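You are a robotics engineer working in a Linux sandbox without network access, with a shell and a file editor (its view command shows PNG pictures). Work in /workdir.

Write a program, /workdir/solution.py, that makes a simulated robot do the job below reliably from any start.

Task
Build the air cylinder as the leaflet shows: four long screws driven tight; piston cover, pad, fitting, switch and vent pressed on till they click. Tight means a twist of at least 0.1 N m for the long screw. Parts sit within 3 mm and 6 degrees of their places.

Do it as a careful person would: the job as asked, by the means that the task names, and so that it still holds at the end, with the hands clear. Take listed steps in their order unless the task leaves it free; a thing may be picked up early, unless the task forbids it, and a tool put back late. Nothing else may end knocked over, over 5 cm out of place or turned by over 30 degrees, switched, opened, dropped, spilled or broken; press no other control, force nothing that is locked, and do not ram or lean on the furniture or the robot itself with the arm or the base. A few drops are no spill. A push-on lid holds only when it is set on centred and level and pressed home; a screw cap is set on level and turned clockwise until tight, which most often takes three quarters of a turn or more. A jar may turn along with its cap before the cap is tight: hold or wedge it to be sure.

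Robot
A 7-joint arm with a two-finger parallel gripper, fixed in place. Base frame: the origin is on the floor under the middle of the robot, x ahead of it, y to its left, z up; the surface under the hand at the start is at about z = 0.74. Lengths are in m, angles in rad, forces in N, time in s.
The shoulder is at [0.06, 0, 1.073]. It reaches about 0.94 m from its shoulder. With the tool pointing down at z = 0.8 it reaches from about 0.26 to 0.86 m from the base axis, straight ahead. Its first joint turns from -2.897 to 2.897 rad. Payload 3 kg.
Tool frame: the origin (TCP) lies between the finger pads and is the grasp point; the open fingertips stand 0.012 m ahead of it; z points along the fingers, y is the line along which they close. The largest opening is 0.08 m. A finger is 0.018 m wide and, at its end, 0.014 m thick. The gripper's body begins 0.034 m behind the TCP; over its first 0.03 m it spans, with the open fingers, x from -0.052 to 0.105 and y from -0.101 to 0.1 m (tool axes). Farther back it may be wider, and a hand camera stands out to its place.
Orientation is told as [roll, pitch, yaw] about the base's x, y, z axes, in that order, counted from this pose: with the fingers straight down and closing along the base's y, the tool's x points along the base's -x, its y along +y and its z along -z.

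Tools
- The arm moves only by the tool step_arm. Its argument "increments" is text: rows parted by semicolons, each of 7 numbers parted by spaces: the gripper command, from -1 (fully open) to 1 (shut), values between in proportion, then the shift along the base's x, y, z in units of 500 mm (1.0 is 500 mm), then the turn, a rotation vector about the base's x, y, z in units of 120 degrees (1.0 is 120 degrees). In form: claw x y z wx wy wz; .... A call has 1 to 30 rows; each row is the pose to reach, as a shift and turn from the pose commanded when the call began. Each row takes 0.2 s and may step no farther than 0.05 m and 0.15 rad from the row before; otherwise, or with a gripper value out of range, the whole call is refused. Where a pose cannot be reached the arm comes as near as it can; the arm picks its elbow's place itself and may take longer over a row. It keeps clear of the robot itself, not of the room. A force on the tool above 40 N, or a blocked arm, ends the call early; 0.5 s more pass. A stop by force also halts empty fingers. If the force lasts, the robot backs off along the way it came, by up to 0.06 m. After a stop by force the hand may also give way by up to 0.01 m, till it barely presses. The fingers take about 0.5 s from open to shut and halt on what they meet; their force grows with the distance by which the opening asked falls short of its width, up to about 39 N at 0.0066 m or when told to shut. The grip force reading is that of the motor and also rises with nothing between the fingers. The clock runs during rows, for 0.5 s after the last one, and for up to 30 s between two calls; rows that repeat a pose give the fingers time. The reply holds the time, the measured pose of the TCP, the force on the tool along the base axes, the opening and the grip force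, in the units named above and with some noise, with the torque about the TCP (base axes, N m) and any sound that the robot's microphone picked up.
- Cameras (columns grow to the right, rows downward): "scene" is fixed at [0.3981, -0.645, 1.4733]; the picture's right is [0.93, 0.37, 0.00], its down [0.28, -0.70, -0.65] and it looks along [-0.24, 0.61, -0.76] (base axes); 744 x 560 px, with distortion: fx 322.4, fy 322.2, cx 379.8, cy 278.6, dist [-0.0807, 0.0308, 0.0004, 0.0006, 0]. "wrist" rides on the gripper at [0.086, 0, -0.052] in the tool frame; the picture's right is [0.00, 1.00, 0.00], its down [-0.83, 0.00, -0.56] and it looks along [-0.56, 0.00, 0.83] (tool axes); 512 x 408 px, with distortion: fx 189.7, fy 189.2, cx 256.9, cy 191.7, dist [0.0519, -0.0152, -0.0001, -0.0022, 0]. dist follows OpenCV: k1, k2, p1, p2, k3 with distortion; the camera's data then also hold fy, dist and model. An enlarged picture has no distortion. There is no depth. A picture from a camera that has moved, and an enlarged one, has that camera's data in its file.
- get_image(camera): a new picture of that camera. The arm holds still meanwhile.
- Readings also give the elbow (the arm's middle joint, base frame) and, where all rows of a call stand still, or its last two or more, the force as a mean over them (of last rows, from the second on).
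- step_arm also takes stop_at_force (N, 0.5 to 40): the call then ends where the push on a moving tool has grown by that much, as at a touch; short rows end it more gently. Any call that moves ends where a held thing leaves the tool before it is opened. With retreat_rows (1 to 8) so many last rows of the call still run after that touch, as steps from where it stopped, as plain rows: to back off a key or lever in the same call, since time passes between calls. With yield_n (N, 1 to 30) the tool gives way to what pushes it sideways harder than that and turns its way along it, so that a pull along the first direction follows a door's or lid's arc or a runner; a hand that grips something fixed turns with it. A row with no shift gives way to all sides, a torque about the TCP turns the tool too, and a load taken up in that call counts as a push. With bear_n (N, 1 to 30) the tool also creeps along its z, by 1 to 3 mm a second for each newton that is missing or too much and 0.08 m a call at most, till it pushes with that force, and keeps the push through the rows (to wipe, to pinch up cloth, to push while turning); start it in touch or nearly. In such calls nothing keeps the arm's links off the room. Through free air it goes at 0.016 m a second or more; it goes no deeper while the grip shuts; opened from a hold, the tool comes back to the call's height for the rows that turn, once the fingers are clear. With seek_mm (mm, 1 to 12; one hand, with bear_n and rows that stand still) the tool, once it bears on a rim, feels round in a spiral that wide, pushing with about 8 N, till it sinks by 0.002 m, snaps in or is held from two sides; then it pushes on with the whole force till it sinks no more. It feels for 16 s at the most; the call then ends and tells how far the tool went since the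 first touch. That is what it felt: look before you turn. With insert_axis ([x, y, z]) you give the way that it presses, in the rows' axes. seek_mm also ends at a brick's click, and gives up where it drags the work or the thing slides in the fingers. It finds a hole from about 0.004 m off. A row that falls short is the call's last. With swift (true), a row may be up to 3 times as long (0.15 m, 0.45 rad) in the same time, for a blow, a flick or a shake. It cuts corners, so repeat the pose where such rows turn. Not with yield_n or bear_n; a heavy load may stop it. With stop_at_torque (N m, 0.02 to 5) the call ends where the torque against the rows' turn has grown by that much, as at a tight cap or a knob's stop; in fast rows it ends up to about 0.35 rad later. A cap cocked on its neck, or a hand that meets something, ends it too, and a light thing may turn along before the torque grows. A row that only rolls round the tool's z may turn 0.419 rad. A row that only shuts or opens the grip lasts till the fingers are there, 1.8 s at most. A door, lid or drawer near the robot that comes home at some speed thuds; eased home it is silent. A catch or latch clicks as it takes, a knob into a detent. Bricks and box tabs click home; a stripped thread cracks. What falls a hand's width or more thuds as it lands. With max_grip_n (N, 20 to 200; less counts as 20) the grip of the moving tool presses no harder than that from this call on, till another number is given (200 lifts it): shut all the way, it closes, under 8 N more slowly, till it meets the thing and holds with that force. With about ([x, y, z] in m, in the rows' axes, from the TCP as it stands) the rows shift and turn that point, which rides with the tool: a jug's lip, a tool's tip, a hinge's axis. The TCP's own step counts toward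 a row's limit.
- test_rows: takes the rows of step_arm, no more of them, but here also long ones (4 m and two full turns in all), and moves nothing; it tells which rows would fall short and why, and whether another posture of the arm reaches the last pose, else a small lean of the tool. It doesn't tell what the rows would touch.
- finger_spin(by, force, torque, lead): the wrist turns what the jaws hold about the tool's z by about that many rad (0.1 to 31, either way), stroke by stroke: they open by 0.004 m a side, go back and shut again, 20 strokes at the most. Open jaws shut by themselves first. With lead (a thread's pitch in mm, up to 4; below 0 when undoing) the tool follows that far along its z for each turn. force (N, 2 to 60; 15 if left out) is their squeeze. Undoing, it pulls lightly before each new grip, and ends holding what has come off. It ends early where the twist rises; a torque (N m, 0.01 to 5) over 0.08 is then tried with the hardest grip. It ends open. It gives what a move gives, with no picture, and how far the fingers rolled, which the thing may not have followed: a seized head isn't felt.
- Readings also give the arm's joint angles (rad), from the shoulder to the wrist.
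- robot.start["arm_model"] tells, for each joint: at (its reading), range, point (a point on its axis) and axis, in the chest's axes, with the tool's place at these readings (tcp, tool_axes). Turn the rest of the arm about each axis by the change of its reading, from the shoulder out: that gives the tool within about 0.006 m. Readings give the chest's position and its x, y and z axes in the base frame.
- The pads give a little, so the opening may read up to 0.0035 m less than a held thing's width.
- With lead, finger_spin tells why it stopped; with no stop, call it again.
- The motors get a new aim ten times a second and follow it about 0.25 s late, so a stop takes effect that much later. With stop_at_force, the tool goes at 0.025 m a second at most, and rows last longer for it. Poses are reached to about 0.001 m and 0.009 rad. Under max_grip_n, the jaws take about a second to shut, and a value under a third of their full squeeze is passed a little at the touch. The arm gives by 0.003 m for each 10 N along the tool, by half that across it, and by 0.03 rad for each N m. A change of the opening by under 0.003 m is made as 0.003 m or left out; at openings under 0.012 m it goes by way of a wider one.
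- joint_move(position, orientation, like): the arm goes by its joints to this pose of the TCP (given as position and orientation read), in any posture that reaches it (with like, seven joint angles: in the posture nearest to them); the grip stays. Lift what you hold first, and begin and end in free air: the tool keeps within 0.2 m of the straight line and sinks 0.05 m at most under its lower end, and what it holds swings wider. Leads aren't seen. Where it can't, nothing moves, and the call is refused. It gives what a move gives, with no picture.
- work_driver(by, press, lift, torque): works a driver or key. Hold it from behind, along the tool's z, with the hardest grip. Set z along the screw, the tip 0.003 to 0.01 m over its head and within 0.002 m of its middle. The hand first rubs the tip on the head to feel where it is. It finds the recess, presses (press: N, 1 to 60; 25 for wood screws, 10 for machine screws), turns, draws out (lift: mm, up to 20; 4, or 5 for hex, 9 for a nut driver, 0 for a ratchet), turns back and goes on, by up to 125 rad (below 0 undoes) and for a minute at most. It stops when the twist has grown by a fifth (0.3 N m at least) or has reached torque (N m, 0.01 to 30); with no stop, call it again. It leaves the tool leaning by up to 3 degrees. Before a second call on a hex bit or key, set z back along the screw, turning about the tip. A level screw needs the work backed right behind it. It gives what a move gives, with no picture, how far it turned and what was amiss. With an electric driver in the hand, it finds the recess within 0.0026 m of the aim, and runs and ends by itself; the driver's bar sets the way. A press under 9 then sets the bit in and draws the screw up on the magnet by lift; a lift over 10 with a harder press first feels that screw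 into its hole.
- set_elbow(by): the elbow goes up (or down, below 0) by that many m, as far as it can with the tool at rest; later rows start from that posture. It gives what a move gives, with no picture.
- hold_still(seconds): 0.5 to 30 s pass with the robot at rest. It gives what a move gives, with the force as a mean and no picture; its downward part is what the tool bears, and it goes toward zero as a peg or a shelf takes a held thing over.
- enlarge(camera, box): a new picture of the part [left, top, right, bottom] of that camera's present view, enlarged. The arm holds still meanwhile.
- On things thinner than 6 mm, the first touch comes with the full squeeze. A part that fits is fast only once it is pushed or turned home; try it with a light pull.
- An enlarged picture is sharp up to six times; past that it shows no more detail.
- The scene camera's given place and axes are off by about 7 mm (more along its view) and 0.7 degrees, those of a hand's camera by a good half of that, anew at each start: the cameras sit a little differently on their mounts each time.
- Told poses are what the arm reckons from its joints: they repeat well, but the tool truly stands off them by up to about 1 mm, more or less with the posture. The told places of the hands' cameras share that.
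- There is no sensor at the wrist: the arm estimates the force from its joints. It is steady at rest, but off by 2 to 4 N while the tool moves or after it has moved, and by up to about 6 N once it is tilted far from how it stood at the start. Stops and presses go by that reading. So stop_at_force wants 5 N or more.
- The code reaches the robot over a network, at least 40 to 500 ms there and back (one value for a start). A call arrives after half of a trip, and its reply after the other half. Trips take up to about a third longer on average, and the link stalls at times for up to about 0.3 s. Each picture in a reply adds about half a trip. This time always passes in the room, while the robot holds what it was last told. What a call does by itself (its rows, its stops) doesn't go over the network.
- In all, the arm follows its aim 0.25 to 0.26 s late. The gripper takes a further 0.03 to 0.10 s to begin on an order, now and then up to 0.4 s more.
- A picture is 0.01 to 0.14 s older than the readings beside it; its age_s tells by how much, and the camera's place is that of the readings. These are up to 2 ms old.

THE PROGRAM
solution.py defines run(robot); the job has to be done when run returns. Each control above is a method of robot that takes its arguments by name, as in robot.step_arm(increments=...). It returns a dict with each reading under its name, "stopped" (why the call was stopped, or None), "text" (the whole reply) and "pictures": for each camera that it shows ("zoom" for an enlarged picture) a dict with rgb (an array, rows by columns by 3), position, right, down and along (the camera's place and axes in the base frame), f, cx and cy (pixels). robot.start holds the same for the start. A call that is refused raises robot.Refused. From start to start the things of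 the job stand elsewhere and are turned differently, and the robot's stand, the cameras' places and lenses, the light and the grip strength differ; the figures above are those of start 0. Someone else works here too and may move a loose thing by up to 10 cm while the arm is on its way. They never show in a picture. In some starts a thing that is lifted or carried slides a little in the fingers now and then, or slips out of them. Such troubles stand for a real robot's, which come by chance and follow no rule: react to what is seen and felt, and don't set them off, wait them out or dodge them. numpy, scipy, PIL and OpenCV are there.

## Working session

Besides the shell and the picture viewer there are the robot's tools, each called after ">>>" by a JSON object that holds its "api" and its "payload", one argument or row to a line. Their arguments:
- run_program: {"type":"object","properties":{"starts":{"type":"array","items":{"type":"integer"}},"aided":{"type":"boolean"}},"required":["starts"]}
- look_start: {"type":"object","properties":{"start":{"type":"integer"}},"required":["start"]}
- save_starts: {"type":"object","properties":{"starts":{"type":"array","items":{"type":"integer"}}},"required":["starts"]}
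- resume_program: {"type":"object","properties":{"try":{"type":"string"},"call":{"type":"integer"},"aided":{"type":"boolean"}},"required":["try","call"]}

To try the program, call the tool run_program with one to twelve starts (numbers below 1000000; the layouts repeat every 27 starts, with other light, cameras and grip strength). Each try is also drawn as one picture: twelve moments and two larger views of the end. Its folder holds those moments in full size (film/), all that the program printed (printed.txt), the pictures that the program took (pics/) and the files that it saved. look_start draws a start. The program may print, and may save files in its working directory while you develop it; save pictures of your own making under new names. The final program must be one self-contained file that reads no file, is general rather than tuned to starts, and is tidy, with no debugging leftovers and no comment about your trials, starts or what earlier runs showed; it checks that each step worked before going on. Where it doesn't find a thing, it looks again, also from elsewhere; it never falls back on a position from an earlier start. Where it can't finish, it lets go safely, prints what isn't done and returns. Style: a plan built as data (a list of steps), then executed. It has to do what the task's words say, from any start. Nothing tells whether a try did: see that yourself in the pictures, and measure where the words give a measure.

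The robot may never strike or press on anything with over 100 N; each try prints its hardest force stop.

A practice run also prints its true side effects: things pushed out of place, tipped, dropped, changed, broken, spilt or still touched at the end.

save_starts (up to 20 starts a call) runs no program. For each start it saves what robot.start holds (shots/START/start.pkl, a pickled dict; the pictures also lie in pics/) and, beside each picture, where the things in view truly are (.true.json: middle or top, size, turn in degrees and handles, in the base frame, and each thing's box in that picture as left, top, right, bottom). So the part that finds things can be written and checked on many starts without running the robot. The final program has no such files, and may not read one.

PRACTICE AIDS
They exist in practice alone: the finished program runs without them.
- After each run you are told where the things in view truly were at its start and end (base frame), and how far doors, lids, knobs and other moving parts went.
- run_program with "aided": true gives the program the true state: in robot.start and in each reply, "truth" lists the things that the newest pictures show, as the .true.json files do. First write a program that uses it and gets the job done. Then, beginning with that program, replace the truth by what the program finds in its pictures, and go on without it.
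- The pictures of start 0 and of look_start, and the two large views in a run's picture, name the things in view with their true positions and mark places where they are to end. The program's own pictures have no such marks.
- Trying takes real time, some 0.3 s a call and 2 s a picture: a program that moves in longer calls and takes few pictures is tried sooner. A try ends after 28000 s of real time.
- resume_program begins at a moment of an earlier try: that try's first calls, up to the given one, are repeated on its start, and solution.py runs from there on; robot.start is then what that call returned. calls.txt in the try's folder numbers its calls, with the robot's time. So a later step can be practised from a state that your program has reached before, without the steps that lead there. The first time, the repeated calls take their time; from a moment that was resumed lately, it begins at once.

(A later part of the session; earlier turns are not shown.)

```bash
cd /workdir; cat dev/src/50*.py dev/src/60*.py dev/src/70*.py
```

```text
# ---------------------------------------------------------------- the arm

class Chain:
    """The arm's kinematics."""

    def __init__(self, start):
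        model = start["arm_model"]
        chest = pose(start["chest position"], np.array(start["chest axes"]).T)
        self.at = np.array(model["at"])
        self.low, self.high = np.array(model["range"]).T + [[0.04], [-0.04]]
        self.low[3] = 0.5
        self.points = apply(chest, model["point"])
        self.axes = unit(np.array(model["axis"]) @ chest[:3, :3].T)
        self.tool = chest @ pose(model["tcp"], Rotation.from_matrix(np.array(model["tool_axes"]).T).as_matrix())
        self.shoulder = self.points[0]

    def forward(self, q):
        """The tool's pose, and each joint's point and axis."""
        rot, shift = np.eye(3), np.zeros(3)
        points, axes = np.empty((7, 3)), np.empty((7, 3))
        for k in range(7):
            points[k], axes[k] = rot @ self.points[k] + shift, rot @ self.axes[k]
            rot = rot @ turn(self.axes[k] * (q[k] - self.at[k]))
            shift = points[k] - rot @ self.points[k]
        return pose(shift, rot) @ self.tool, points, axes

    def balls(self, q):
        """Balls that hold the wrist and the forearm: their centres and radii."""
        _, points, axes = self.forward(q)
        wrist, fore, side, motor = points[4], axes[4], axes[5], points[6] - 0.107 * axes[6]
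        balls = [(motor, 0.052), (motor - 0.04 * axes[6], 0.052), ((motor + wrist) / 2, 0.055), (wrist, 0.062),
                 (wrist + 0.07 * side, 0.062), (wrist + 0.08 * side - 0.08 * fore, 0.05),
                 (wrist + 0.06 * side - 0.16 * fore, 0.05), (wrist - 0.25 * fore, 0.075), (points[3], 0.1)]
        return np.array([centre for centre, _ in balls]), np.array([radius for _, radius in balls])

    def strain(self, q):
        """How awkward a posture is: joints near their ends, the elbow or wrist swung out."""
        share = (2 * q - self.low - self.high) / (self.high - self.low)
        return (share ** 8).sum(-1) + 0.15 * q[..., 2] ** 2 + 0.03 * q[..., 4] ** 2

    def solve(self, goal, q, relax=False):
        """The posture near q with the tool at goal, or None. With relax it eases the strain, too."""
        q = np.array(q, float)
        for k in range(50):
            tool, points, axes = self.forward(q)
            error = np.r_[goal[:3, 3] - tool[:3, 3], 0.3 * rotvec_of(goal[:3, :3] @ tool[:3, :3].T)]
            easing = relax and k < 25
            if length(error) < 2e-4 and not easing:
                return q
            jacobian = np.hstack([np.cross(axes, tool[:3, 3] - points), 0.3 * axes]).T
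            pull = -0.3 * (self.strain(q + 1e-4 * np.eye(7)) - self.strain(q)) / 1e-4 if easing else np.zeros(7)
            for _ in range(2):
                step = pull + jacobian.T @ np.linalg.solve(jacobian @ jacobian.T + 1e-4 * np.eye(6),
                                                           error - jacobian @ pull)
                stuck = ((q <= self.low) & (step < 0)) | ((q >= self.high) & (step > 0))
                if not stuck.any():
                    break
                jacobian[:, stuck], pull[stuck] = 0, 0
            q = np.clip(q + step / max(1, np.abs(step).max() / 0.4), self.low, self.high)
        return None

    def may_reach(self, goal):
        return length(goal[:3, 3] - 0.21 * goal[:3, 2] - self.shoulder) < 0.81

    def postures(self, goal):
        """Postures with the tool at goal, the easiest first."""
        if not self.may_reach(goal):
            return []
        found = []
        for roll in (0.0,) if goal[2, 2] < -0.9 else (0.0, -1.4, 1.4):
            seed = np.array([heading(goal[:3, 3] - 0.2 * goal[:3, 2] - self.shoulder), 0.3, 0, 1.9, roll, 1.0, 0])
            tool = self.forward(seed)[0]
            across = tool[:3, :3].T @ turn_between(goal[:3, 2], tool[:3, 2]) @ goal[:3, 0]
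            middle = (self.low[6] + self.high[6]) / 2
            seed[6] = np.clip(middle + wrap(heading(across) - middle), self.low[6], self.high[6])
            q = self.solve(goal, seed, relax=True)
            if q is not None and all(length(q - other) > 0.3 for other in found):
                found.append(q)
        return sorted(found, key=self.strain)


class Arm:
    """Moves the tool and keeps the latest readings."""

    def __init__(self, robot):
        self.robot = robot
        self.chain = Chain(robot.start)
        self.claw = -1.0
        self.offset = np.zeros(3)
        self.sounds = ""            # what the microphone has picked up since this was last emptied
        self.read(robot.start)

    def read(self, reply):
        rot = Rotation.from_euler("xyz", reply["orientation"]).as_matrix() @ TOOL_DOWN
        self.tool = pose(reply["position"] - self.offset, rot)
        self.joints = np.array(reply["joint angles"])
        self.opening = reply["gripper_width"]
        self.force = np.array(reply["ft_force"])
        self.stopped = reply.get("stopped")
        self.sounds += f" {reply.get('heard', '')}"

    def rows(self, steps, **options):
        """One call of step_arm; the steps are shifts and turns from the pose at its start."""
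        scaled = np.array(steps) / np.repeat([0.5, 120 * DEG], 3)
        text = "; ".join(" ".join(f"{value:.6f}" for value in [self.claw, *row]) for row in scaled)
        self.read(self.robot.step_arm(increments=text, **options))

    def move(self, *goals, speed=0.23, **options):
        """Goes straight from goal to goal, at one speed or one for each. Returns whether it got there."""
        path = [self.tool]
        for goal, pace in zip(goals, np.broadcast_to(speed, len(goals))):
            start = path[-1]
            count = max(length(goal[:3, 3] - start[:3, 3]) / (0.2 * pace),
                        length(rotvec_of(goal[:3, :3] @ start[:3, :3].T)) / 0.13)
            path += [blend(start, goal, share) for share in np.linspace(0, 1, int(count + 1.98))[1:]]
        for first in range(1, len(path), 30):
            self.rows([np.r_[t[:3, 3] - self.tool[:3, 3], rotvec_of(t[:3, :3] @ self.tool[:3, :3].T)]
                       for t in path[first:first + 30]], **options)
            if self.stopped:
                return False
        return True

    def swing(self, goal, joints):
        """Goes to a pose by the joints or, if the robot refuses that, by rows along the same way."""
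        angles = Rotation.from_matrix(goal[:3, :3] @ TOOL_DOWN).as_euler("xyz")
        try:
            self.read(self.robot.joint_move(position=goal[:3, 3].tolist(), orientation=angles.tolist(),
                                            like=joints.tolist()))
        except self.robot.Refused:
            self.move(*[self.chain.forward(q)[0] for q in np.linspace(self.joints, joints, 6)[1:]])
        return not self.stopped

    def aim_fingers(self, opening):
        """Sets the opening that the fingers take with the next move."""
        self.claw = 1 - 2 * min(opening, WIDE_OPEN) / WIDE_OPEN

    def fingers(self, opening):
        self.aim_fingers(opening)
        self.rows([np.zeros(6)])

    def work_driver(self):
        """Drives the screw under the driver's tip. Returns whether that ended with the twist grown."""
        self.read(self.robot.work_driver(by=125, press=10, lift=4))
        return "twist" in str(self.stopped)


def told_pose(picture):
    axes = np.stack([picture["right"], picture["down"], picture["along"]], 1)
    return pose(picture["position"], Rotation.from_matrix(axes).as_matrix())


class Camera:
    """The wrist camera."""
    PITCH = 34.16 * DEG
    AXES = turn(-EY * PITCH) @ turn(UP * np.pi / 2)

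    def __init__(self, arm):
        self.arm = arm
        self.lens = arm.robot.start["pictures"]["wrist"]
        self.told_mount = pose(apply(inverse(arm.tool), self.lens["position"]), self.AXES)
        self.error = pose()         # where the camera truly is, seen from where it is told to be
        self.bench = None
        self.pairs = []             # readings of the tool, each with the camera's told pose

    @property
    def mount(self):
        return self.told_mount @ self.error

    def box(self, points):
        """The part of the picture that holds the points."""
        lens = self.lens
        size = np.array(lens["rgb"].shape[1::-1])
        seen = apply(inverse(self.arm.tool @ self.mount), points)
        rays = np.clip(seen[:, :2] / np.maximum(seen[:, 2:], 1e-3), -1.3, 1.3)
        matrix = np.array([[lens["f"], 0, lens["cx"]], [0, lens.get("fy", lens["f"]), lens["cy"]], [0, 0, 1]])
        pixels = cv2.projectPoints(np.c_[rays, np.ones(len(rays))], np.zeros(3), np.zeros(3), matrix,
                                   np.array(lens.get("dist", np.zeros(5)), float))[0][:, 0]
        low, high = np.clip([pixels.min(0), pixels.max(0)], 0, size)
        half = size / 2 * np.clip(((high - low) / size).max(), 1 / 6, 1)
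        middle = np.clip((low + high) / 2, half, size - half)
        return [int(round(value)) for value in [*(middle - half), *(middle + half)]]

    def look(self, points, margin=10 * MM):
        """An enlarged view of the points and a margin about them."""
        points = np.vstack([np.atleast_2d(points) + margin * way for way in [*np.eye(3), *-np.eye(3)]])
        picture = self.arm.robot.enlarge(camera="wrist", box=self.box(points))["pictures"]["zoom"]
        told = told_pose(picture)
        self.pairs.append((self.arm.tool, told))
        if self.bench is None:
            self.bench = bench_colour(picture["rgb"])
        return View(picture, told @ self.error, told @ inverse(self.told_mount), self.arm.opening, self.bench)

    def facing(self, place, target, yaw):
        """The tool's pose at which the camera stands at a place and sees the target clear of the fingers."""
        rot = turn_between(-UP, target - place) @ tool_axes(yaw, self.PITCH - 14 * DEG)
        return pose(place - rot @ self.mount[:3, 3], rot)

    def calibrate(self, sightings):
        """Finds how the camera truly sits from several (view, fixture as measured in it). Returns the fixture."""
        points = FIXTURE.shape.skin[::40]
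        first = sightings[0][1]

        def misfit(x):
            error, fixture = nudged(pose(), x[:6]), nudged(first.pose, x[6:])
            gaps = [view.project(apply(inverse(view.camera @ error) @ fixture, points))
                    - view.pixels(apply(seen.pose, points)) for view, seen in sightings]
            level = np.r_[(fixture[2, 3] - BENCH_Z) / MM, fixture[:2, 2] / 0.002]
            return np.r_[np.ravel(gaps) * 2 / len(points) ** 0.5, x[:3] / (6 * MM), x[3:6] / 0.008, level]

        x = least_squares(misfit, np.zeros(12), x_scale=MM).x
        self.error = self.error @ nudged(pose(), x[:6])
        self.match_readings()
        return Thing(FIXTURE, nudged(first.pose, x[6:]))

    def match_readings(self):
        """Tells the camera's place on the tool from the level offset that the tool's readings have."""
        rows = np.vstack([np.c_[told[:3, :3] @ self.AXES.T, -np.eye(3)[:, :2]] for _, told in self.pairs])
        x = np.linalg.lstsq(rows, np.ravel([told[:3, 3] - tool[:3, 3] for tool, told in self.pairs]), rcond=None)[0]
        self.told_mount, self.arm.offset = pose(x[:3], self.AXES), np.r_[x[3:], 0]
        self.arm.tool = shifted(self.arm.tool, -self.arm.offset)

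# ---------------------------------------------------------------- keeping clear

@lru_cache
def hand_boxes(opening_mm):
    """The hand's boxes in the tool's frame: centres, half sizes, and which of them are fingers."""
    fingers = fingers_shape(opening_mm).solids
    boxes = [*fingers, *PALM.solids, *WRIST.solids]
    return (np.array([box.centre for box in boxes]), np.array([box.half for box in boxes]),
            np.arange(len(boxes)) < len(fingers))


def hand_lowest(tool, opening):
    """The height of the lowest corner of each of the hand's boxes."""
    centres, halves, _ = hand_boxes(round(opening / MM))
    return apply(tool, centres)[:, 2] - halves @ np.abs(tool[2, :3])


def lift_needed(tool, opening, points, margin):
    """How far above a pose the hand has to stop, as it comes straight down, to keep a margin from the
    points (its body keeps 2 mm more) and to clear the bench. Zero if it gets there."""
    centres, halves, is_finger = hand_boxes(round(opening / MM))
    lift = max(0.0, (BENCH_Z + np.where(is_finger, 1, 5) * MM - hand_lowest(tool, opening)).max() - 1e-6)
    halves = halves + margin + 2 * MM * ~is_finger[:, None]
    middles, spans = apply(tool, centres), halves @ np.abs(tool[:3, :3].T)
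    x, y, z = points[points[:, 2] > (middles - spans)[:, 2].min()].T
    box, point = np.nonzero((z > (middles - spans)[:, 2:]) & (np.abs(x - middles[:, :1]) < spans[:, :1])
                            & (np.abs(y - middles[:, 1:2]) < spans[:, 1:2]))
    local = (np.stack([x[point], y[point], z[point]], 1) - middles[box]) @ tool[:3, :3]
    enter, leave = box_crossing(local, -tool[2, :3], halves[box])
    return leave[leave > enter].max(initial=lift)


def tops(points, cell=3 * MM):
    """Of the points that stand one above the other, the highest."""
    points = points[np.argsort(-points[:, 2])]
    return points[np.unique(np.round(points[:, :2] / cell) @ [1, 10000], return_index=True)[1]]


def obstacles(things, *without):
    return tops(np.vstack([np.empty((0, 3))] + [thing.skin for thing in things if thing not in without]))


def arm_room(chain, joints, points):
    """How far the wrist and the forearm stay from the bench and the points."""
    centres, radii = chain.balls(joints)
    room = (centres[:, 2] - radii).min() - BENCH_Z
    gaps = points[points[:, 2] > BENCH_Z + room - 0.05, None] - centres
    gaps[..., 2] = np.minimum(gaps[..., 2], 0)
    return (np.linalg.norm(gaps, axis=-1) - radii).min(initial=room)


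def around(points, place, radius):
    return points[np.linalg.norm(points[:, :2] - place[:2], axis=1) < radius]


class Pilot:
    """Takes the hand, and what it holds, from place to place above the things on the bench."""
    CRUISE = 0.2

    def __init__(self, arm, things):
        self.arm, self.chain, self.things = arm, arm.chain, things
        self.load = None            # the held thing, with its pose in the tool's frame

    def load_skin(self, tool):
        return apply(tool, self.load.skin[::5]) if self.load else np.empty((0, 3))

    def raised(self, tool, height):
        lowest = min(hand_lowest(tool, self.arm.opening).min(), self.load_skin(tool)[:, 2].min(initial=9))
        return shifted(tool, UP * max(0.0, BENCH_Z + height - lowest))

    def swing_is_clear(self, start, end, points):
        for joints in np.linspace(start, end, int(np.abs(end - start).max() / 0.04) + 2):
            tool = self.chain.forward(joints)[0]
            load = self.load_skin(tool)
            lowest = min(hand_lowest(tool, WIDE_OPEN).min(), load[:, 2].min(initial=9))
            near = around(points, tool[:3, 3], 0.3)
            if (lowest < BENCH_Z + self.CRUISE - 0.03 or arm_room(self.chain, joints, points) < 0.02
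                    or lift_needed(tool, self.arm.opening, near, 0.015) > 0
                    or (len(load) and len(near) and cKDTree(load).query(near)[0].min() < 0.02)):
                return False
        return True

    def legs(self, start, end):
        """The swing between two postures, cut into legs that keep near a straight line."""
        path = np.array([self.chain.forward(joints)[0][:3, 3] for joints in np.linspace(start, end, 9)])
        if (np.linalg.norm(path - np.linspace(path[0], path[-1], 9), axis=1).max() < 0.15
                and path[:, 2].min() > min(path[0, 2], path[-1, 2]) - 0.035):
            return [end]
        return self.legs(start, (start + end) / 2) + self.legs((start + end) / 2, end)

    def route(self, goal, joints, points):
        """The lowest clear way to a pose: where to rise to, and the postures to swing through."""
        points = points[points[:, 2] > BENCH_Z + self.CRUISE - 0.06]
        start, end = self.arm.joints, joints
        for height in np.arange(self.CRUISE, 0.5, 0.025):
            higher = self.chain.solve(self.raised(self.arm.tool, height), start)
            start = start if higher is None else higher
            higher = self.chain.solve(self.raised(goal, height), end)
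            end = end if higher is None else higher
            if self.swing_is_clear(start, end, points):
                return self.chain.forward(start)[0], self.legs(start, end)
        raise Trouble("there is no clear way for the arm")

    def require(self, arrived):
        if not arrived:
            raise Trouble(f"the arm was stopped on its way ({self.arm.stopped})")

    def travel(self, goal, joints):
        """Up, across and straight down to a pose; slowly where the hand passes close by something."""
        arm, points = self.arm, obstacles(self.things)
        apart = inverse(goal) @ at_height(arm.tool, goal[2, 3])
        if length(apart[:3, 3]) > 12 * MM or length(rotvec_of(apart[:3, :3])) > 8 * DEG:
            top, legs = self.route(goal, joints, points)
            self.require(top[2, 3] < arm.tool[2, 3] + 3 * MM or arm.move(top))
            for leg in legs:
                self.require(arm.swing(self.chain.forward(leg)[0], leg))
            if arm.tool[2, 3] < goal[2, 3] + 3 * MM:
                return
        level = max(arm.tool[2, 3], goal[2, 3])
        tight = goal[2, 3] + lift_needed(goal, arm.opening, around(points, goal[:3, 3], 0.2), 10 * MM)
        self.require(arm.move(at_height(arm.tool, level), at_height(goal, level), at_height(goal, min(tight, level)),
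                              goal, speed=[0.1, 0.1, 0.23, 0.05]))
# ---------------------------------------------------------------- surveying the bench

class Surveyor:
    """Keeps the list of things on the bench in step with what the camera shows."""

    def __init__(self, pilot, camera):
        self.pilot, self.camera, self.things = pilot, camera, pilot.things
        self.fixture = None
        self.built = []             # the fixture and what has been put on it

    def loose(self):
        return [thing for thing in self.things if thing.kind.grips and thing not in self.built]

    def others(self, thing):
        return [other for other in self.things if other is not thing]

    def look_from(self, place, points, yaw):
        """A view of the points from a place, or from as near to it as the arm gets."""
        chain, target = self.pilot.chain, np.mean(points, 0)
        home = flat(chain.shoulder) + 0.48 * unit(flat(place - chain.shoulder)) + UP * place[2]
        for share in np.linspace(0, 1, 6):
            tool = self.camera.facing(place + share * (home - place), target, yaw)
            postures = chain.postures(tool)
            if postures and chain.strain(postures[0]) < 1.5:
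                self.pilot.travel(tool, postures[0])
                return self.camera.look(points)
        raise Trouble("the camera cannot get there")

    def find_fixture(self):
        """Looks down from above, and goes on toward the side where more of the bench shows."""
        shoulder = self.pilot.chain.shoulder
        yaw = heading(self.pilot.arm.tool[:3, 3] - shoulder)
        for stride in (0.6, 0.5, 0.4, 0.35, 0.3, 0.25):
            middle = pose(flat(shoulder) + UP * BENCH_Z, turn(UP * yaw)) @ pose([0.55, 0, 0])
            corners = apply(middle, [[x, y, 0] for x in (-0.24, 0.24) for y in (-0.36, 0.36)])
            view = self.look_from(apply(middle, [-0.02, 0, 0.52]), corners, yaw)
            sweep = Sweep([view], middle, (0.42, 0.5))
            for score, thing in findings(FIXTURE, sweep)[:1]:
                if score > 0.3 and view.shows(thing.skin).mean() > 0.6:
                    return thing
            right, left = np.array_split(sweep.layer("bench", 0), 2)
            yaw += stride if left.sum() > right.sum() else -stride
        raise Trouble("the fixture is not to be seen")

    def overviews(self, height=0.5, depth=0.0):
        """Views of the whole bench, from a row of places above it."""
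        frame = self.fixture.pose
        views, row = [], np.linspace(-0.48, 0.48, 6)
        for k, x in enumerate(row if apply(inverse(frame), self.pilot.arm.tool[:3, 3])[0] < 0 else row[::-1]):
            corners = apply(frame, [[0.85 * x + dx, y, 0] for dx in (-0.3, 0.3) for y in (-0.22, 0.36)])
            place = apply(frame, [x, depth + (0.06 if k % 2 else -0.08), height])
            views.append(self.look_from(place, corners, heading(frame[:3, 1])))
        return views

    def calibrate(self):
        """Finds the fixture and, from several sides of it, how the camera sits. Returns overviews."""
        self.fixture = self.find_fixture()
        centre, corners = self.fixture.centre, self.fixture.skin[::20]
        out = unit(flat(centre - self.pilot.chain.shoulder))
        close = [self.look_from(centre + UP * 0.31 - out * back, corners, heading(out) + yaw)
                 for back, yaw in [(0.0, 100 * DEG), (0.16, 10 * DEG), (0.02, -80 * DEG)]]
        wide = self.overviews()
        sightings = []
        for view in close + wide:
            if view.shows(self.fixture.skin).mean() > 0.9:
                seen, support = measure(self.fixture, [view], [8 * MM, 8 * MM, 5 * MM, 0.01, 0.01, 0.02])
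                sightings += [(view, seen)] if support > 0.4 else []
        if len(sightings) < 3:
            raise Trouble("the fixture is not seen well enough to calibrate the camera")
        self.fixture = self.camera.calibrate(sightings)
        for view in wide:
            view.camera = view.camera @ self.camera.error
        return wide

    def closer_views(self, spot, reach, height):
        """Two views of the bench about a spot, from its left and its right."""
        out = unit(flat(spot - self.pilot.chain.shoulder))
        frame = pose(flat(spot) + UP * BENCH_Z, turn(UP * heading(out)))
        corners = apply(frame, [[x, y, 0] for x in (-reach, reach) for y in (-reach, reach)])
        return [self.look_from(apply(frame, [0, side * 0.25 * height, height]), corners, heading(out))
                for side in (-1, 1)]

    def pick_out(self, kinds, views, middle, reach):
        """Adds the things of the listed kinds that the views show, with a closer look where
        they leave doubt. Returns the kinds that are still missing."""
        missing = list(kinds)

        def add(found):
            for thing in found:
                missing.remove(thing.kind)
                self.things.append(thing)
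                self.things.extend(contents(thing, views) if thing.kind in FURNITURE else [])

        add(identify(missing, views, middle, reach, self.things, 0.32))
        for spot in Sweep(views, middle, reach, self.things).spots(missing, 3 + len(missing)) if missing else []:
            add(identify(missing, self.closer_views(spot, 0.13, 0.34), pose(spot), (0.17, 0.17), self.things, 0.22))
            if not missing:
                break
        return missing

    def search_bench(self, kinds, views=None):
        """Searches the whole bench, from new places each time. Returns the kinds that are still missing."""
        for height, depth in [(0.5, 0.0), (0.44, 0.14), (0.44, -0.08)]:
            if kinds:
                views = views or self.overviews(height, depth)
                kinds = self.pick_out(kinds, views, self.fixture.pose @ pose([0, 0.05, 0]), (0.72, 0.36))
                views = None
        return kinds

    def search_near(self, kinds, spot):
        """Searches about a spot, and then everywhere. Returns the kinds that are still missing."""
        spot = flat(spot) + UP * BENCH_Z
        return self.search_bench(self.pick_out(kinds, self.closer_views(spot, 0.2, 0.42), pose(spot), (0.25, 0.25)))

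    def survey(self):
        views = self.calibrate()
        self.things[:], self.built = [self.fixture], [self.fixture]
        missing = self.search_bench(list(FURNITURE), views)
        if missing:
            raise Trouble(f"the {missing[0].name} is not to be seen")
        self.search_bench(LOOSE, views)

    def confirm(self, things, views, spread):
        """Measures things anew in some views, and searches for those that aren't there any more."""
        gone = []
        for thing in things:
            score, seen = verified(thing, views, spread, self.others(thing))
            NOTE("  confirm", thing.kind.name, score=score, shift=(seen.centre - thing.centre) / MM, view=views[-1] if len(views) > 1 or score < 0.15 else None, things=[seen])
            if score > 0.13:
                thing.pose = seen.pose
            else:
                gone.append(thing)
        for thing in gone:
            self.things.remove(thing)
        if gone:
            self.search_near([thing.kind for thing in gone], gone[0].centre)
        for thing in gone:
            for found in self.loose():
                if found.kind is thing.kind and length(found.centre - thing.centre) < 5 * MM:
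                    thing.pose, self.things[self.things.index(found)] = found.pose, thing

    def review(self, view):
        """Brings the loose things that a view shows well up to date."""
        shown = [thing for thing in self.loose() if view.shows(
            thing.skin[thing.skin[:, 2] > thing.centre[2]], in_line(self.others(thing), thing, view)).mean() > 0.7]
        self.confirm(shown, [view], [2 * MM, 2 * MM, 0.3 * MM, 0.01, 0.01, 0.03])

    def at_hand(self, kind):
        """The loose things of a kind; they are searched for if none is known."""
        if not any(thing.kind is kind for thing in self.loose()) and self.search_bench([kind]):
            raise Trouble(f"the {kind.name} is not to be seen")
        return [thing for thing in self.loose() if thing.kind is kind]
```

```bash
cd /workdir; cat dev/src/80*.py dev/src/90*.py
```

```text
# ---------------------------------------------------------------- planning a grasp

RELEASE_GAP = 3.5 * MM
HEADROOM = 0.12
FALL_COST = 30
# The room kept round the hand, the gap between each open finger and the thing, and the cost of so little room.
CLEARANCES = [(14 * MM, 7 * MM, 0.0), (6 * MM, 6 * MM, 0.6), (3 * MM, 4 * MM, 1.5), (1 * MM, 3 * MM, 3.5)]
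ROOMY = CLEARANCES[:-1]
SKEWS = np.array([15, -15, 30, -30, 45, -45]) * DEG


@dataclass
class Seat:
    """Where a thing is to go."""
    poses: list                 # any of these will do
    most_fall: float            # how far it may slide down to there by itself
    mouth: float = BENCH_Z      # the height of the rim or pin that guides it
    work: tuple = ()            # the things by which the camera aims


@dataclass
class Grasp:
    """A way to put the fingers round a thing."""
    grip: Grip
    tool: np.ndarray
    hold: np.ndarray            # the thing's pose in the tool's frame once the fingers are shut
    span: float                 # the width that the open fingers have to clear
    cost: float


@dataclass
class Stance:
    """A pose of the tool that the arm can take, and how much there is against it."""
    tool: np.ndarray
    joints: np.ndarray
    cost: float
    opening: float
    fall: float = 0.0           # how far above its seat the held thing has to be let go


@dataclass
class Transfer:
    """A way to take a thing and to set it down."""
    thing: Thing
    grasp: Grasp
    pick: Stance
    place: Stance

    @property
    def cost(self):
        return self.pick.cost + self.place.cost


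def levelled(thing):
    """A thing's pose without a lean that is too slight to be real."""
    if angle_between(thing.pose[:3, 2], UP) > 2.5 * DEG:
        return thing.pose
    return nudged(thing.pose, np.r_[0, 0, 0, np.cross(thing.pose[:3, 2], UP)], thing.centre)


def grasps(thing, yaw, skews):
    """The ways to put the fingers round a thing from above, beginning at a yaw if it stands and is round.
    Fingers that come askew turn the thing into line as they shut."""
    rest = levelled(thing)
    first = heading(turn(UP * yaw)[:, 0] @ rest[:3, :3] if thing.upright else rest[2, :3])
    for rank, grip in enumerate(thing.kind.grips):
        point = apply(rest, np.array(grip.point) * MM)
        spins = np.array(grip.spins) * DEG if grip.spins else first + np.arange(0, 360, 15 if thing.upright else 180) * DEG
        for skew, spin in product(skews, spins):
            turned = nudged(rest, [0, 0, 0, 0, 0, skew], point) @ pose(rot=turn(UP * spin * (not grip.spins)))
            facing = turned[:3, :3] @ turn(UP * spin * bool(grip.spins))
            span = (grip.width / np.cos(skew) + 20 * abs(np.tan(skew))) * MM
            for rot in facing @ TILTS:
                if rot[2, 2] < -np.cos(grip.most_tilt * DEG) and abs(rot[2, 1]) < 0.4:
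                    tips = 12 * MM * rot[2, 2] - 9 * MM * abs(rot[2, 0])
                    tool = at_height(pose(point - 3 * MM * rot[:, 2], rot), point[2] - grip.depth * MM - tips)
                    yield Grasp(grip, tool, inverse(tool) @ turned, span, 0.3 * rank + 2 * (1 + rot[2, 2]) + 4 * abs(skew))


TILTS = np.array([tool_axes(0, tilt * DEG) for tilt in range(-180, 180, 5)])


def is_covered(thing, things):
    """Whether another loose thing lies on a thing."""
    lifted = np.vstack([thing.skin + UP * lift for lift in (8 * MM, 16 * MM)])
    return any(other is not thing and other.kind.grips and other.centre[2] > thing.centre[2] + 2 * MM
               and other.distance(lifted).min() < -2 * MM for other in things)


class Planner:
    """Chooses grasps with which the hand keeps clear of everything, where it takes a thing and where it sets it."""

    def __init__(self, chain, things):
        self.chain, self.things = chain, things
        self.veer = 0.0             # the yaw liked best, counted from the line from the shoulder to the tool

    def liked_yaw(self, place):
        return heading(place - self.chain.shoulder) + self.veer

    def wryness(self, tool):
        return 0.12 * abs(wrap(heading(tool[:3, 1]) - np.pi / 2 - self.liked_yaw(tool[:3, 3])))

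    def stance(self, tool, cost, opening, points, fall=0.0):
        """The stance at a pose from which the tool can also go straight up; None if there is none."""
        for joints in self.chain.postures(tool):
            room = arm_room(self.chain, joints, points)
            higher = self.chain.solve(shifted(tool, UP * HEADROOM), joints)
            if room > 12 * MM and higher is not None and np.abs(higher - joints).max() < 1.2:
                strain = max(self.chain.strain(joints), self.chain.strain(higher))
                return Stance(tool, joints, cost + 1.5 * strain + max(0.0, 2 - room / 0.02), opening, fall)
        return None

    def best_stance(self, tools, opening, points, most_fall):
        """The best stance among some poses for a hand that may stop short of them by most_fall."""
        options = []
        for tool in tools:
            near, falls = around(points, tool[:3, 3], 0.2), []
            for margin, _, cost in reversed(CLEARANCES):
                fall = lift_needed(tool, opening, near, margin)
                if fall > most_fall:
                    break
                falls.append((cost + FALL_COST * fall + self.wryness(tool), fall, shifted(tool, UP * fall)))
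            options += sorted(falls, key=itemgetter(0))[:1]
        best = None
        for cost, fall, tool in sorted(options, key=itemgetter(0)):
            if best and best.cost < cost + 0.25:
                break
            stance = self.stance(tool, cost, opening, points, fall)
            best = stance if stance and (not best or stance.cost < best.cost) else best
        return best

    def place(self, grip, hold, seat, points):
        """The best stance for setting a held thing in a seat, or None."""
        tools = [tool for tool in np.array(seat.poses) @ inverse(hold) if tool[2, 2] < 0.1]
        return self.best_stance(tools, grip.width * MM + 2 * RELEASE_GAP, points, max(0.0, seat.most_fall - 1.5 * MM))

    def pushing(self, thing, opening):
        """The best stance with the fingertips on a thing's top."""
        top = flat(thing.centre) + UP * thing.skin[:, 2].max()
        for tilts in [0], [-30, 30], [-62, -70, 78]:
            tools = [pose(top, tool_axes(yaw * DEG, tilt * DEG)) @ pose([9 * MM * np.sign(tilt), 0, -12 * MM])
                     for yaw, tilt in product(range(0, 360, 15), tilts)]
            stance = self.best_stance(tools, opening, obstacles(self.things, thing), 0.0)
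            if stance:
                return stance
        raise Trouble(f"the fingers cannot get at the top of the {thing.kind.name}")

    def picks(self, thing, points, clearances, skews):
        """The grasps that keep clear of the points, the best first, each with the opening for it."""
        near, own = around(points, thing.centre, 0.2 + thing.kind.shape.radius), tops(thing.skin)

        def fitted(grasp, margin, gap, cost):
            opening = min(grasp.span + 2 * gap, WIDE_OPEN)
            lift = lift_needed(grasp.tool, opening, near, margin)
            if lift < (grasp.grip.depth - 2) * MM:
                lift = max(lift, lift_needed(grasp.tool, opening, own, 0.3 * MM))
            if lift < (grasp.grip.depth - 2) * MM:
                tool = shifted(grasp.tool, UP * lift)
                return replace(grasp, tool=tool, hold=inverse(tool) @ grasp.tool @ grasp.hold,
                               cost=grasp.cost + cost + lift / 0.01), opening
            return None

        queue = [(grasp.cost + self.wryness(grasp.tool), number, grasp, None)
                 for number, grasp in enumerate(grasps(thing, self.liked_yaw(thing.centre), skews))]
        heapify(queue)
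        while queue:
            cost, number, grasp, opening = heappop(queue)
            if opening:
                yield grasp, opening
            elif grasp.span < WIDE_OPEN - 5 * MM and self.chain.may_reach(grasp.tool) and fitted(grasp, *clearances[-1]):
                grasp, opening = next(filter(None, (fitted(replace(grasp, cost=cost), *room) for room in clearances)))
                heappush(queue, (grasp.cost, number, grasp, opening))

    def transfer(self, thing, seat, scene, clearances=CLEARANCES, skews=(0.0,)):
        """The best way to bring a thing to a seat among the things of a scene, or None."""
        points, places, best = obstacles(scene, thing), {}, None
        for grasp, opening in [] if is_covered(thing, scene) else self.picks(thing, points, clearances, skews):
            grip, hold = grasp.grip, grasp.hold
            if best and grasp.cost + FALL_COST * best.place.fall + 0.25 > best.cost:
                break
            key = (grip, *np.round(hold[:3, 3] / (2 * MM)), *np.round(hold[:3, :3].ravel() * 30))
            if key not in places:
                places[key] = hold, self.place(grip, hold, seat, points)
            like, place = places[key]
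            if place and (not best or grasp.cost + place.cost + 0.25 < best.cost):
                pick = self.stance(grasp.tool, grasp.cost, opening, points)
                if pick and (not best or pick.cost + place.cost < best.cost):
                    best = Transfer(thing, grasp, pick, replace(place, tool=place.tool @ like @ inverse(hold)))
        return best

    def best_transfer(self, things, seat, scene, clearances=CLEARANCES):
        """The best way to bring any one of some things to a seat, or None."""
        transfers = [self.transfer(thing, seat, scene, clearances) for thing in things]
        return min(filter(None, transfers), key=attrgetter("cost"), default=None)

    def free_spots(self, thing, scene):
        """Places for a thing on the bench, in easy reach and clear of everything; the roomiest first."""
        points = obstacles(dict.fromkeys(self.things + scene))[::3]
        outline = cv2.convexHull(points[:, :2].astype(np.float32))
        spots = np.array([flat(self.chain.shoulder) + reach * turn(UP * yaw)[:, 0] + UP * BENCH_Z
                          for reach in np.arange(0.44, 0.73, 0.02) for yaw in np.arange(-np.pi, np.pi, 0.035)])
        spots = spots[[cv2.pointPolygonTest(outline, tuple(spot[:2]), True) > 0.04 for spot in spots]]
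        shadows = np.minimum(1.5 * (points[:, 2] - BENCH_Z), 0.1)
        rooms = np.array([(np.linalg.norm(points[:, :2] - spot[:2], axis=1) - shadows).min() for spot in spots])
        for _ in range(6):
            spot = spots[rooms.argmax()]
            rooms[np.linalg.norm(spots - spot, axis=1) < 0.06] = -1
            yield spot

    def way_aside(self, thing, scene, skews, seat=None):
        """A transfer to a free spot; with a seat, to one from which it can later go there. None if there is none."""
        kind, others = thing.kind, obstacles(self.things, thing)
        if is_covered(thing, self.things) or not any(self.picks(thing, others, CLEARANCES, skews)):
            return None
        rest = min(kind.rests, key=lambda rest: abs(rest[2, 2] - thing.pose[2, 2]))
        rest = shifted(rest, -flat(apply(rest, kind.shape.centre)))
        scene = [other for other in scene if other is not thing]
        for spot in self.free_spots(thing, scene):
            laid = [Thing(kind, pose(spot) @ spin @ rest) for spin in spins_of(8)]
            laid = [there for there in laid if there.distance(around(others, spot, 0.2) * [1, 1, 0] + UP * there.centre[2])
                    .min(initial=1) > 0.015]
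            if seat:
                later = [self.transfer(there, seat, scene, ROOMY) for there in laid[:8 if kind.folds or not thing.upright else 1]]
                least = min((way.cost for way in later if way), default=0)
                laid = [there for there, way in zip(laid, cycle(later)) if way and way.cost < least + 1]
            poses = [there.pose @ spin for there in laid for spin in spins_of(kind.folds or 2)]
            transfer = poses and self.transfer(thing, Seat(poses, 5 * MM), self.things, skews=skews)
            if transfer:
                return transfer
        return None

    def remedy(self, thing, seat, scene, loose):
        """A transfer of a thing, or of a loose neighbour, after which the thing can go to a seat. Or None."""
        def is_free_without(*others):
            return self.transfer(thing, seat, [other for other in scene if other not in others], ROOMY)

        near = [other for other in loose if other in scene and other is not thing and other.kind in LOOSE]
        near = sorted((other for other in near if other.distance(thing.skin).min() < 0.12),
                      key=lambda other: other.distance(thing.skin).min())
        blockers = []
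        if near and is_free_without(*near):
            blockers = [other for other in near if is_free_without(other)] or near[:1]
        for skews in [0.0], SKEWS:
            ways = [self.way_aside(thing, scene, skews, seat)] + [self.way_aside(other, scene, skews) for other in blockers]
            if any(ways):
                return min(filter(None, ways), key=attrgetter("cost"))
        return None


# ---------------------------------------------------------------- handling the parts

# How far a held thing may be from its planned hold, along and about the tool's axes: as gripped, turned, slid.
HOLD_SPREADS = [[1.2 * MM, 0.6 * MM, 1.2 * MM, 0.01, 0.02, 0.01],
                [1.5 * MM, 0.6 * MM, 1.5 * MM, 0.01, 0.07, 0.01],
                [6 * MM, 0.6 * MM, 6 * MM, 0.02, 0.2, 0.02]]
# Where to feel for a hole on one try after another, along the tool's x and y.
DITHER = MM * np.array([[0, 0, 0], [0, 0, 0], [1.5, 0, 0], [-1.5, 0, 0], [0, 1.5, 0], [0, -1.5, 0]])


class Hand:
    """Takes things, carries them and sets them down, by what the camera shows and the arm feels."""

    def __init__(self, surveyor, planner):
        self.surveyor, self.planner = surveyor, planner
        self.pilot, self.camera = surveyor.pilot, surveyor.camera
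        self.arm, self.things = self.pilot.arm, surveyor.things
        self.taken = None           # the transfer by which the load was taken

    def look(self, points, margin):
        view = self.camera.look(points, margin)
        self.arm.tool = view.tool
        return view

    def lower(self, goal, speed=0.025, force=8):
        """Goes to a pose unless it meets something. Returns by how much it stays above it."""
        self.arm.move(goal, speed=speed, stop_at_force=force)
        return self.arm.tool[2, 3] - goal[2, 3]

    def sink(self, goal):
        """Lowers the load; a rim that it meets may steer it aside. Returns by how much it stays above the goal."""
        short, before = self.lower(goal), 1.0
        while 1.5 * MM < short < before - 0.7 * MM:
            short, before = self.lower(shifted(self.arm.tool, -UP * short), 0.015, 12), short
        return short

    def withdraw(self, least=0.06):
        """Rises till the fingers are above what stands near them."""
        tool = self.arm.tool
        top = around(obstacles(self.things), tool[:3, 3], 0.03)[:, 2].max(initial=0)
        self.arm.move(shifted(tool, UP * 0.02), shifted(tool, UP * max(least, top + 0.035 - tool[2, 3])), speed=[0.05, 0.15])

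    def holds(self):
        return bool(self.pilot.load) and self.arm.opening > 0.3 * self.taken.grasp.grip.width * MM

    def require_load(self):
        if not self.holds():
            kind, self.pilot.load = self.pilot.load.kind, None
            raise Lost(kind)

    def grasp_pose(self, transfer, planned):
        """The pose for a planned grasp, now that the thing has been seen anew. It has to be clear still."""
        thing, pick = transfer.thing, transfer.pick
        change = np.r_[thing.centre - planned.centre, UP * wrap(thing.yaw - planned.yaw)]
        tool = nudged(pick.tool, change, planned.centre)
        if (thing not in self.things or length(change[:3]) > 10 * MM or abs(change[5]) > 10 * DEG
                or abs(thing.pose[2, 2] - planned.pose[2, 2]) > 0.1
                or lift_needed(tool, pick.opening, obstacles(self.things, thing), 0.0) > 3 * MM):
            raise Trouble(f"things about the {thing.kind.name} are not where they were")
        return tool

    def take(self, transfer):
        thing, pick, arm, pilot, surveyor = transfer.thing, transfer.pick, self.arm, self.pilot, self.surveyor
        planned = copy(thing)
        tall = [other.skin for other in surveyor.loose()
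                if other.kind in LOOSE and other.centre[2] > BENCH_Z + 15 * MM and other.distance(thing.centre) < 0.2]
        arm.aim_fingers(pick.opening)
        pilot.travel(pilot.raised(shifted(pick.tool, UP * HEADROOM), Pilot.CRUISE), pick.joints)
        above = self.look(np.vstack([thing.skin, *tall]), 0.08)
        surveyor.review(above)
        pilot.travel(shifted(self.grasp_pose(transfer, planned), UP * 0.04), pick.joints)
        surveyor.confirm([thing], [above, self.look(thing.skin, 10 * MM)],
                         np.maximum(resting_spread(thing.kind, 1.5 * MM), MM))
        tool = self.grasp_pose(transfer, planned)
        pilot.travel(shifted(tool, UP * (thing.skin[:, 2].max() + 18 * MM - tool[2, 3]).clip(15 * MM, 0.04)), pick.joints)
        short = self.lower(tool)
        if short < 2.5 * MM:
            arm.fingers(0.0)
        NOTE("grip", thing.kind.name, short=short / MM, opening=arm.opening / MM, width=transfer.grasp.grip.width)
        if not -5 * MM < arm.opening - transfer.grasp.grip.width * MM < 3 * MM:
            arm.fingers(pick.opening)
            self.withdraw()
            raise Trouble(f"the fingers did not get round the {thing.kind.name}")
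        self.things.remove(thing)
        self.taken, pilot.load = transfer, Thing(thing.kind, transfer.grasp.hold)
        arrived = arm.move(shifted(arm.tool, UP * 0.03), pilot.raised(shifted(arm.tool, UP * 0.03), Pilot.CRUISE), speed=[0.06, 0.2])
        self.require_load()
        pilot.require(arrived)

    def let_go(self, opening, where):
        """Opens the fingers and rises. Returns the thing, which is taken to be at a pose."""
        thing = Thing(self.pilot.load.kind, where)
        self.arm.fingers(opening)
        self.pilot.load = None
        self.things.append(thing)
        self.withdraw()
        return thing

    def lay_down(self, stance):
        """Sets the load down by feel, and looks where it has come to lie."""
        tool = shifted(stance.tool, -UP * stance.fall)
        self.pilot.travel(shifted(tool, UP * (self.taken.thing.pose[2, 3] - BENCH_Z + 0.02 + self.rack_depth())), stance.joints)
        self.sink(tool)
        self.require_load()
        thing = self.let_go(stance.opening, tool @ self.taken.grasp.hold)
        self.surveyor.confirm([thing], [self.look(thing.skin, 0.03)], resting_spread(thing.kind, 4 * MM))

    def rack_depth(self):
        """How far the load reached down into the furniture that it was taken from."""
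        thing = self.taken.thing
        racks = [other.skin[:, 2].max() for other in self.things
                 if other.kind in FURNITURE and other.distance(thing.skin).min() < -3 * MM]
        return max(racks, default=BENCH_Z) - BENCH_Z

    def work_shift(self, view, work, screen):
        """How far a view shows the work from where it is known to be, which is the arm's own error there."""
        return fit_edges([Sighting(view, thing.kind.shape, lambda x, t=thing.pose: shifted(t, x),
                                   in_line([screen] + [other for other in work if other is not thing], thing, view))
                          for thing in work], [MM, MM, MM])[0] if work else np.zeros(3)

    def aim(self, goal, work):
        """Measures the load in the fingers and the work under it, in one picture. Returns the pose
        of the tool that brings the load to its goal."""
        self.require_load()
        load, grasp = self.pilot.load, self.taken.grasp
        view = self.look(np.vstack([self.pilot.load_skin(self.arm.tool), Thing(load.kind, goal).skin]), 15 * MM)
        fits = [measure(Thing(load.kind, view.tool @ grasp.hold), [view], spread, work, view.tool @ pose(UP * 3 * MM))
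                for spread in HOLD_SPREADS]
        rank = int(np.argmax([support - 0.04 * rank for rank, (_, support) in enumerate(fits)]))
        held, support = fits[rank]
        shift = self.work_shift(view, work, held)
        NOTE("aim", rank=rank, support=[fit[1] for fit in fits], moved=(apply(inverse(view.tool), held.centre) - apply(grasp.hold, load.kind.shape.centre)) / MM, turned=angle_between((view.tool @ grasp.hold)[:3, 2], held.pose[:3, 2]) / DEG, shift=shift / MM, view=view, things=[held] + [Thing(t.kind, shifted(t.pose, shift)) for t in work])
        if support < 0.18:
            raise Trouble(f"the {load.kind.name} is not to be made out in the fingers")
        load.pose = inverse(view.tool) @ held.pose
        if rank:
            grasp.hold = load.pose
        rot = goal[:3, :3] if load.kind.folds else turn_between(held.pose[:3, 2], goal[:3, 2]) @ held.pose[:3, :3]
        return pose(goal[:3, 3] + shift, rot) @ inverse(load.pose)

    def bring(self, seat, place=None):
        """Carries the load to just above the mouth of a seat. Returns the stance for letting go, as aimed."""
        for _ in range(3):
            grasp, kind = self.taken.grasp, self.pilot.load.kind
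            place = place or self.planner.place(grasp.grip, grasp.hold, seat, obstacles(self.things))
            if not place:
                raise Trouble(f"the {kind.name} cannot be set down as it is held")
            seated = shifted(place.tool, -UP * place.fall)
            goal = Thing(kind, seated @ grasp.hold)
            bottom, girth = goal.skin[:, 2].min(), np.linalg.norm((goal.skin - goal.pose[:3, 3])[:, :2], axis=1).max()
            top = around(obstacles(seat.work), goal.pose[:3, 3], girth + 2 * MM)[:, 2].max(initial=seat.mouth)
            high, low = top + 25 * MM - bottom, max(seat.mouth + 8 * MM - bottom, place.fall)
            self.pilot.travel(shifted(seated, UP * high), place.joints)
            tool = self.aim(goal.pose, seat.work)
            if length(tool[:3, 3] - seated[:3, 3]) < 8 * MM and angle_between(tool[:3, 2], seated[:3, 2]) < 5 * DEG:
                self.pilot.require(self.arm.move(shifted(tool, UP * (high - 12 * MM)), shifted(tool, UP * low), speed=0.05))
                return replace(place, tool=shifted(self.aim(goal.pose, seat.work), UP * place.fall))
            place = None
        raise Trouble(f"the {kind.name} does not stay put in the fingers")

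    def line_up(self, tool):
        """Moves level till the tool is straight above a pose."""
        apart = inverse(tool) @ at_height(self.arm.tool, tool[2, 3])
        if length(apart[:3, 3]) > 0.3 * MM or length(rotvec_of(apart[:3, :3])) > 0.3 * DEG:
            self.arm.move(at_height(tool, max(self.arm.tool[2, 3] - 3 * MM, tool[2, 3])), speed=0.02)

    def set_down(self, seat, place=None):
        """Sets the load in a seat, far enough for it to be guided the rest of the way. Returns the thing."""
        for offset in DITHER:
            aimed = self.bring(seat, place)
            tool = shifted(aimed.tool, flat(aimed.tool[:3, :3] @ offset))
            self.line_up(tool)
            start = self.arm.tool
            short = self.sink(tool)
            NOTE("lowered", short=short / MM, fall=aimed.fall / MM, force=self.arm.force)
            self.require_load()
            if short + aimed.fall < seat.most_fall or short < 1.5 * MM:
                return self.let_go(aimed.opening, seat.poses[0])
            self.arm.move(at_height(self.arm.tool, start[2, 3]), speed=0.05)
            place = None
        raise Trouble(f"the {self.pilot.load.kind.name} does not go in")

    def locate(self, thing, work, reach):
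        """Looks for a thing at its pose and up to a height above it. Returns it as seen, or None."""
        view = self.look(np.vstack([thing.skin, thing.skin + UP * reach]), 20 * MM)
        shift, best, most = self.work_shift(view, work, thing), None, 0.15
        for lift in np.arange(0, reach + MM, 4 * MM):
            score, seen = verified(Thing(thing.kind, shifted(thing.pose, shift + UP * lift)), [view],
                                   [0.7 * MM, 0.7 * MM, 1.5 * MM, 0.03, 0.03, 0.03], work)
            score *= 1.25 if lift == 0 else 1
            if score > most:
                best, most = Thing(thing.kind, shifted(seen.pose, -shift)), score
        NOTE("locate", thing.kind.name, score=most, off=((best or thing).centre - thing.centre) / MM, lean=angle_between((best or thing).pose[:3, 2], UP) / DEG, yaw=wrap((best or thing).yaw - thing.yaw) / DEG, shift=shift / MM, view=view, things=[Thing(thing.kind, shifted((best or thing).pose, shift))])
        return best

    def touch(self, thing, opening, above):
        """Lowers the fingertips on a thing that may stand some way above its pose, and pushes it lightly.
        Returns how far above its pose they find it."""
        stance = self.planner.pushing(thing, opening)
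        self.arm.aim_fingers(opening)
        self.pilot.travel(shifted(stance.tool, UP * (above + 8 * MM)), stance.joints)
        height = self.lower(shifted(stance.tool, -UP * 9 * MM), force=12) - 9 * MM
        NOTE("touch", thing.kind.name, height=height / MM, force=self.arm.force)
        return height

    def press(self, force):
        """Pushes down, a little harder each time, till there is a click. Returns whether there was one."""
        for _ in range(10):
            if "snap" in self.arm.sounds or self.arm.force[2] > force:
                break
            if not self.arm.move(shifted(self.arm.tool, -UP * 3 * MM), speed=0.015):
                break
            NOTE("pressing", z=(self.arm.tool[2, 3] - BENCH_Z) / MM, force=self.arm.force)
        return "snap" in self.arm.sounds
```

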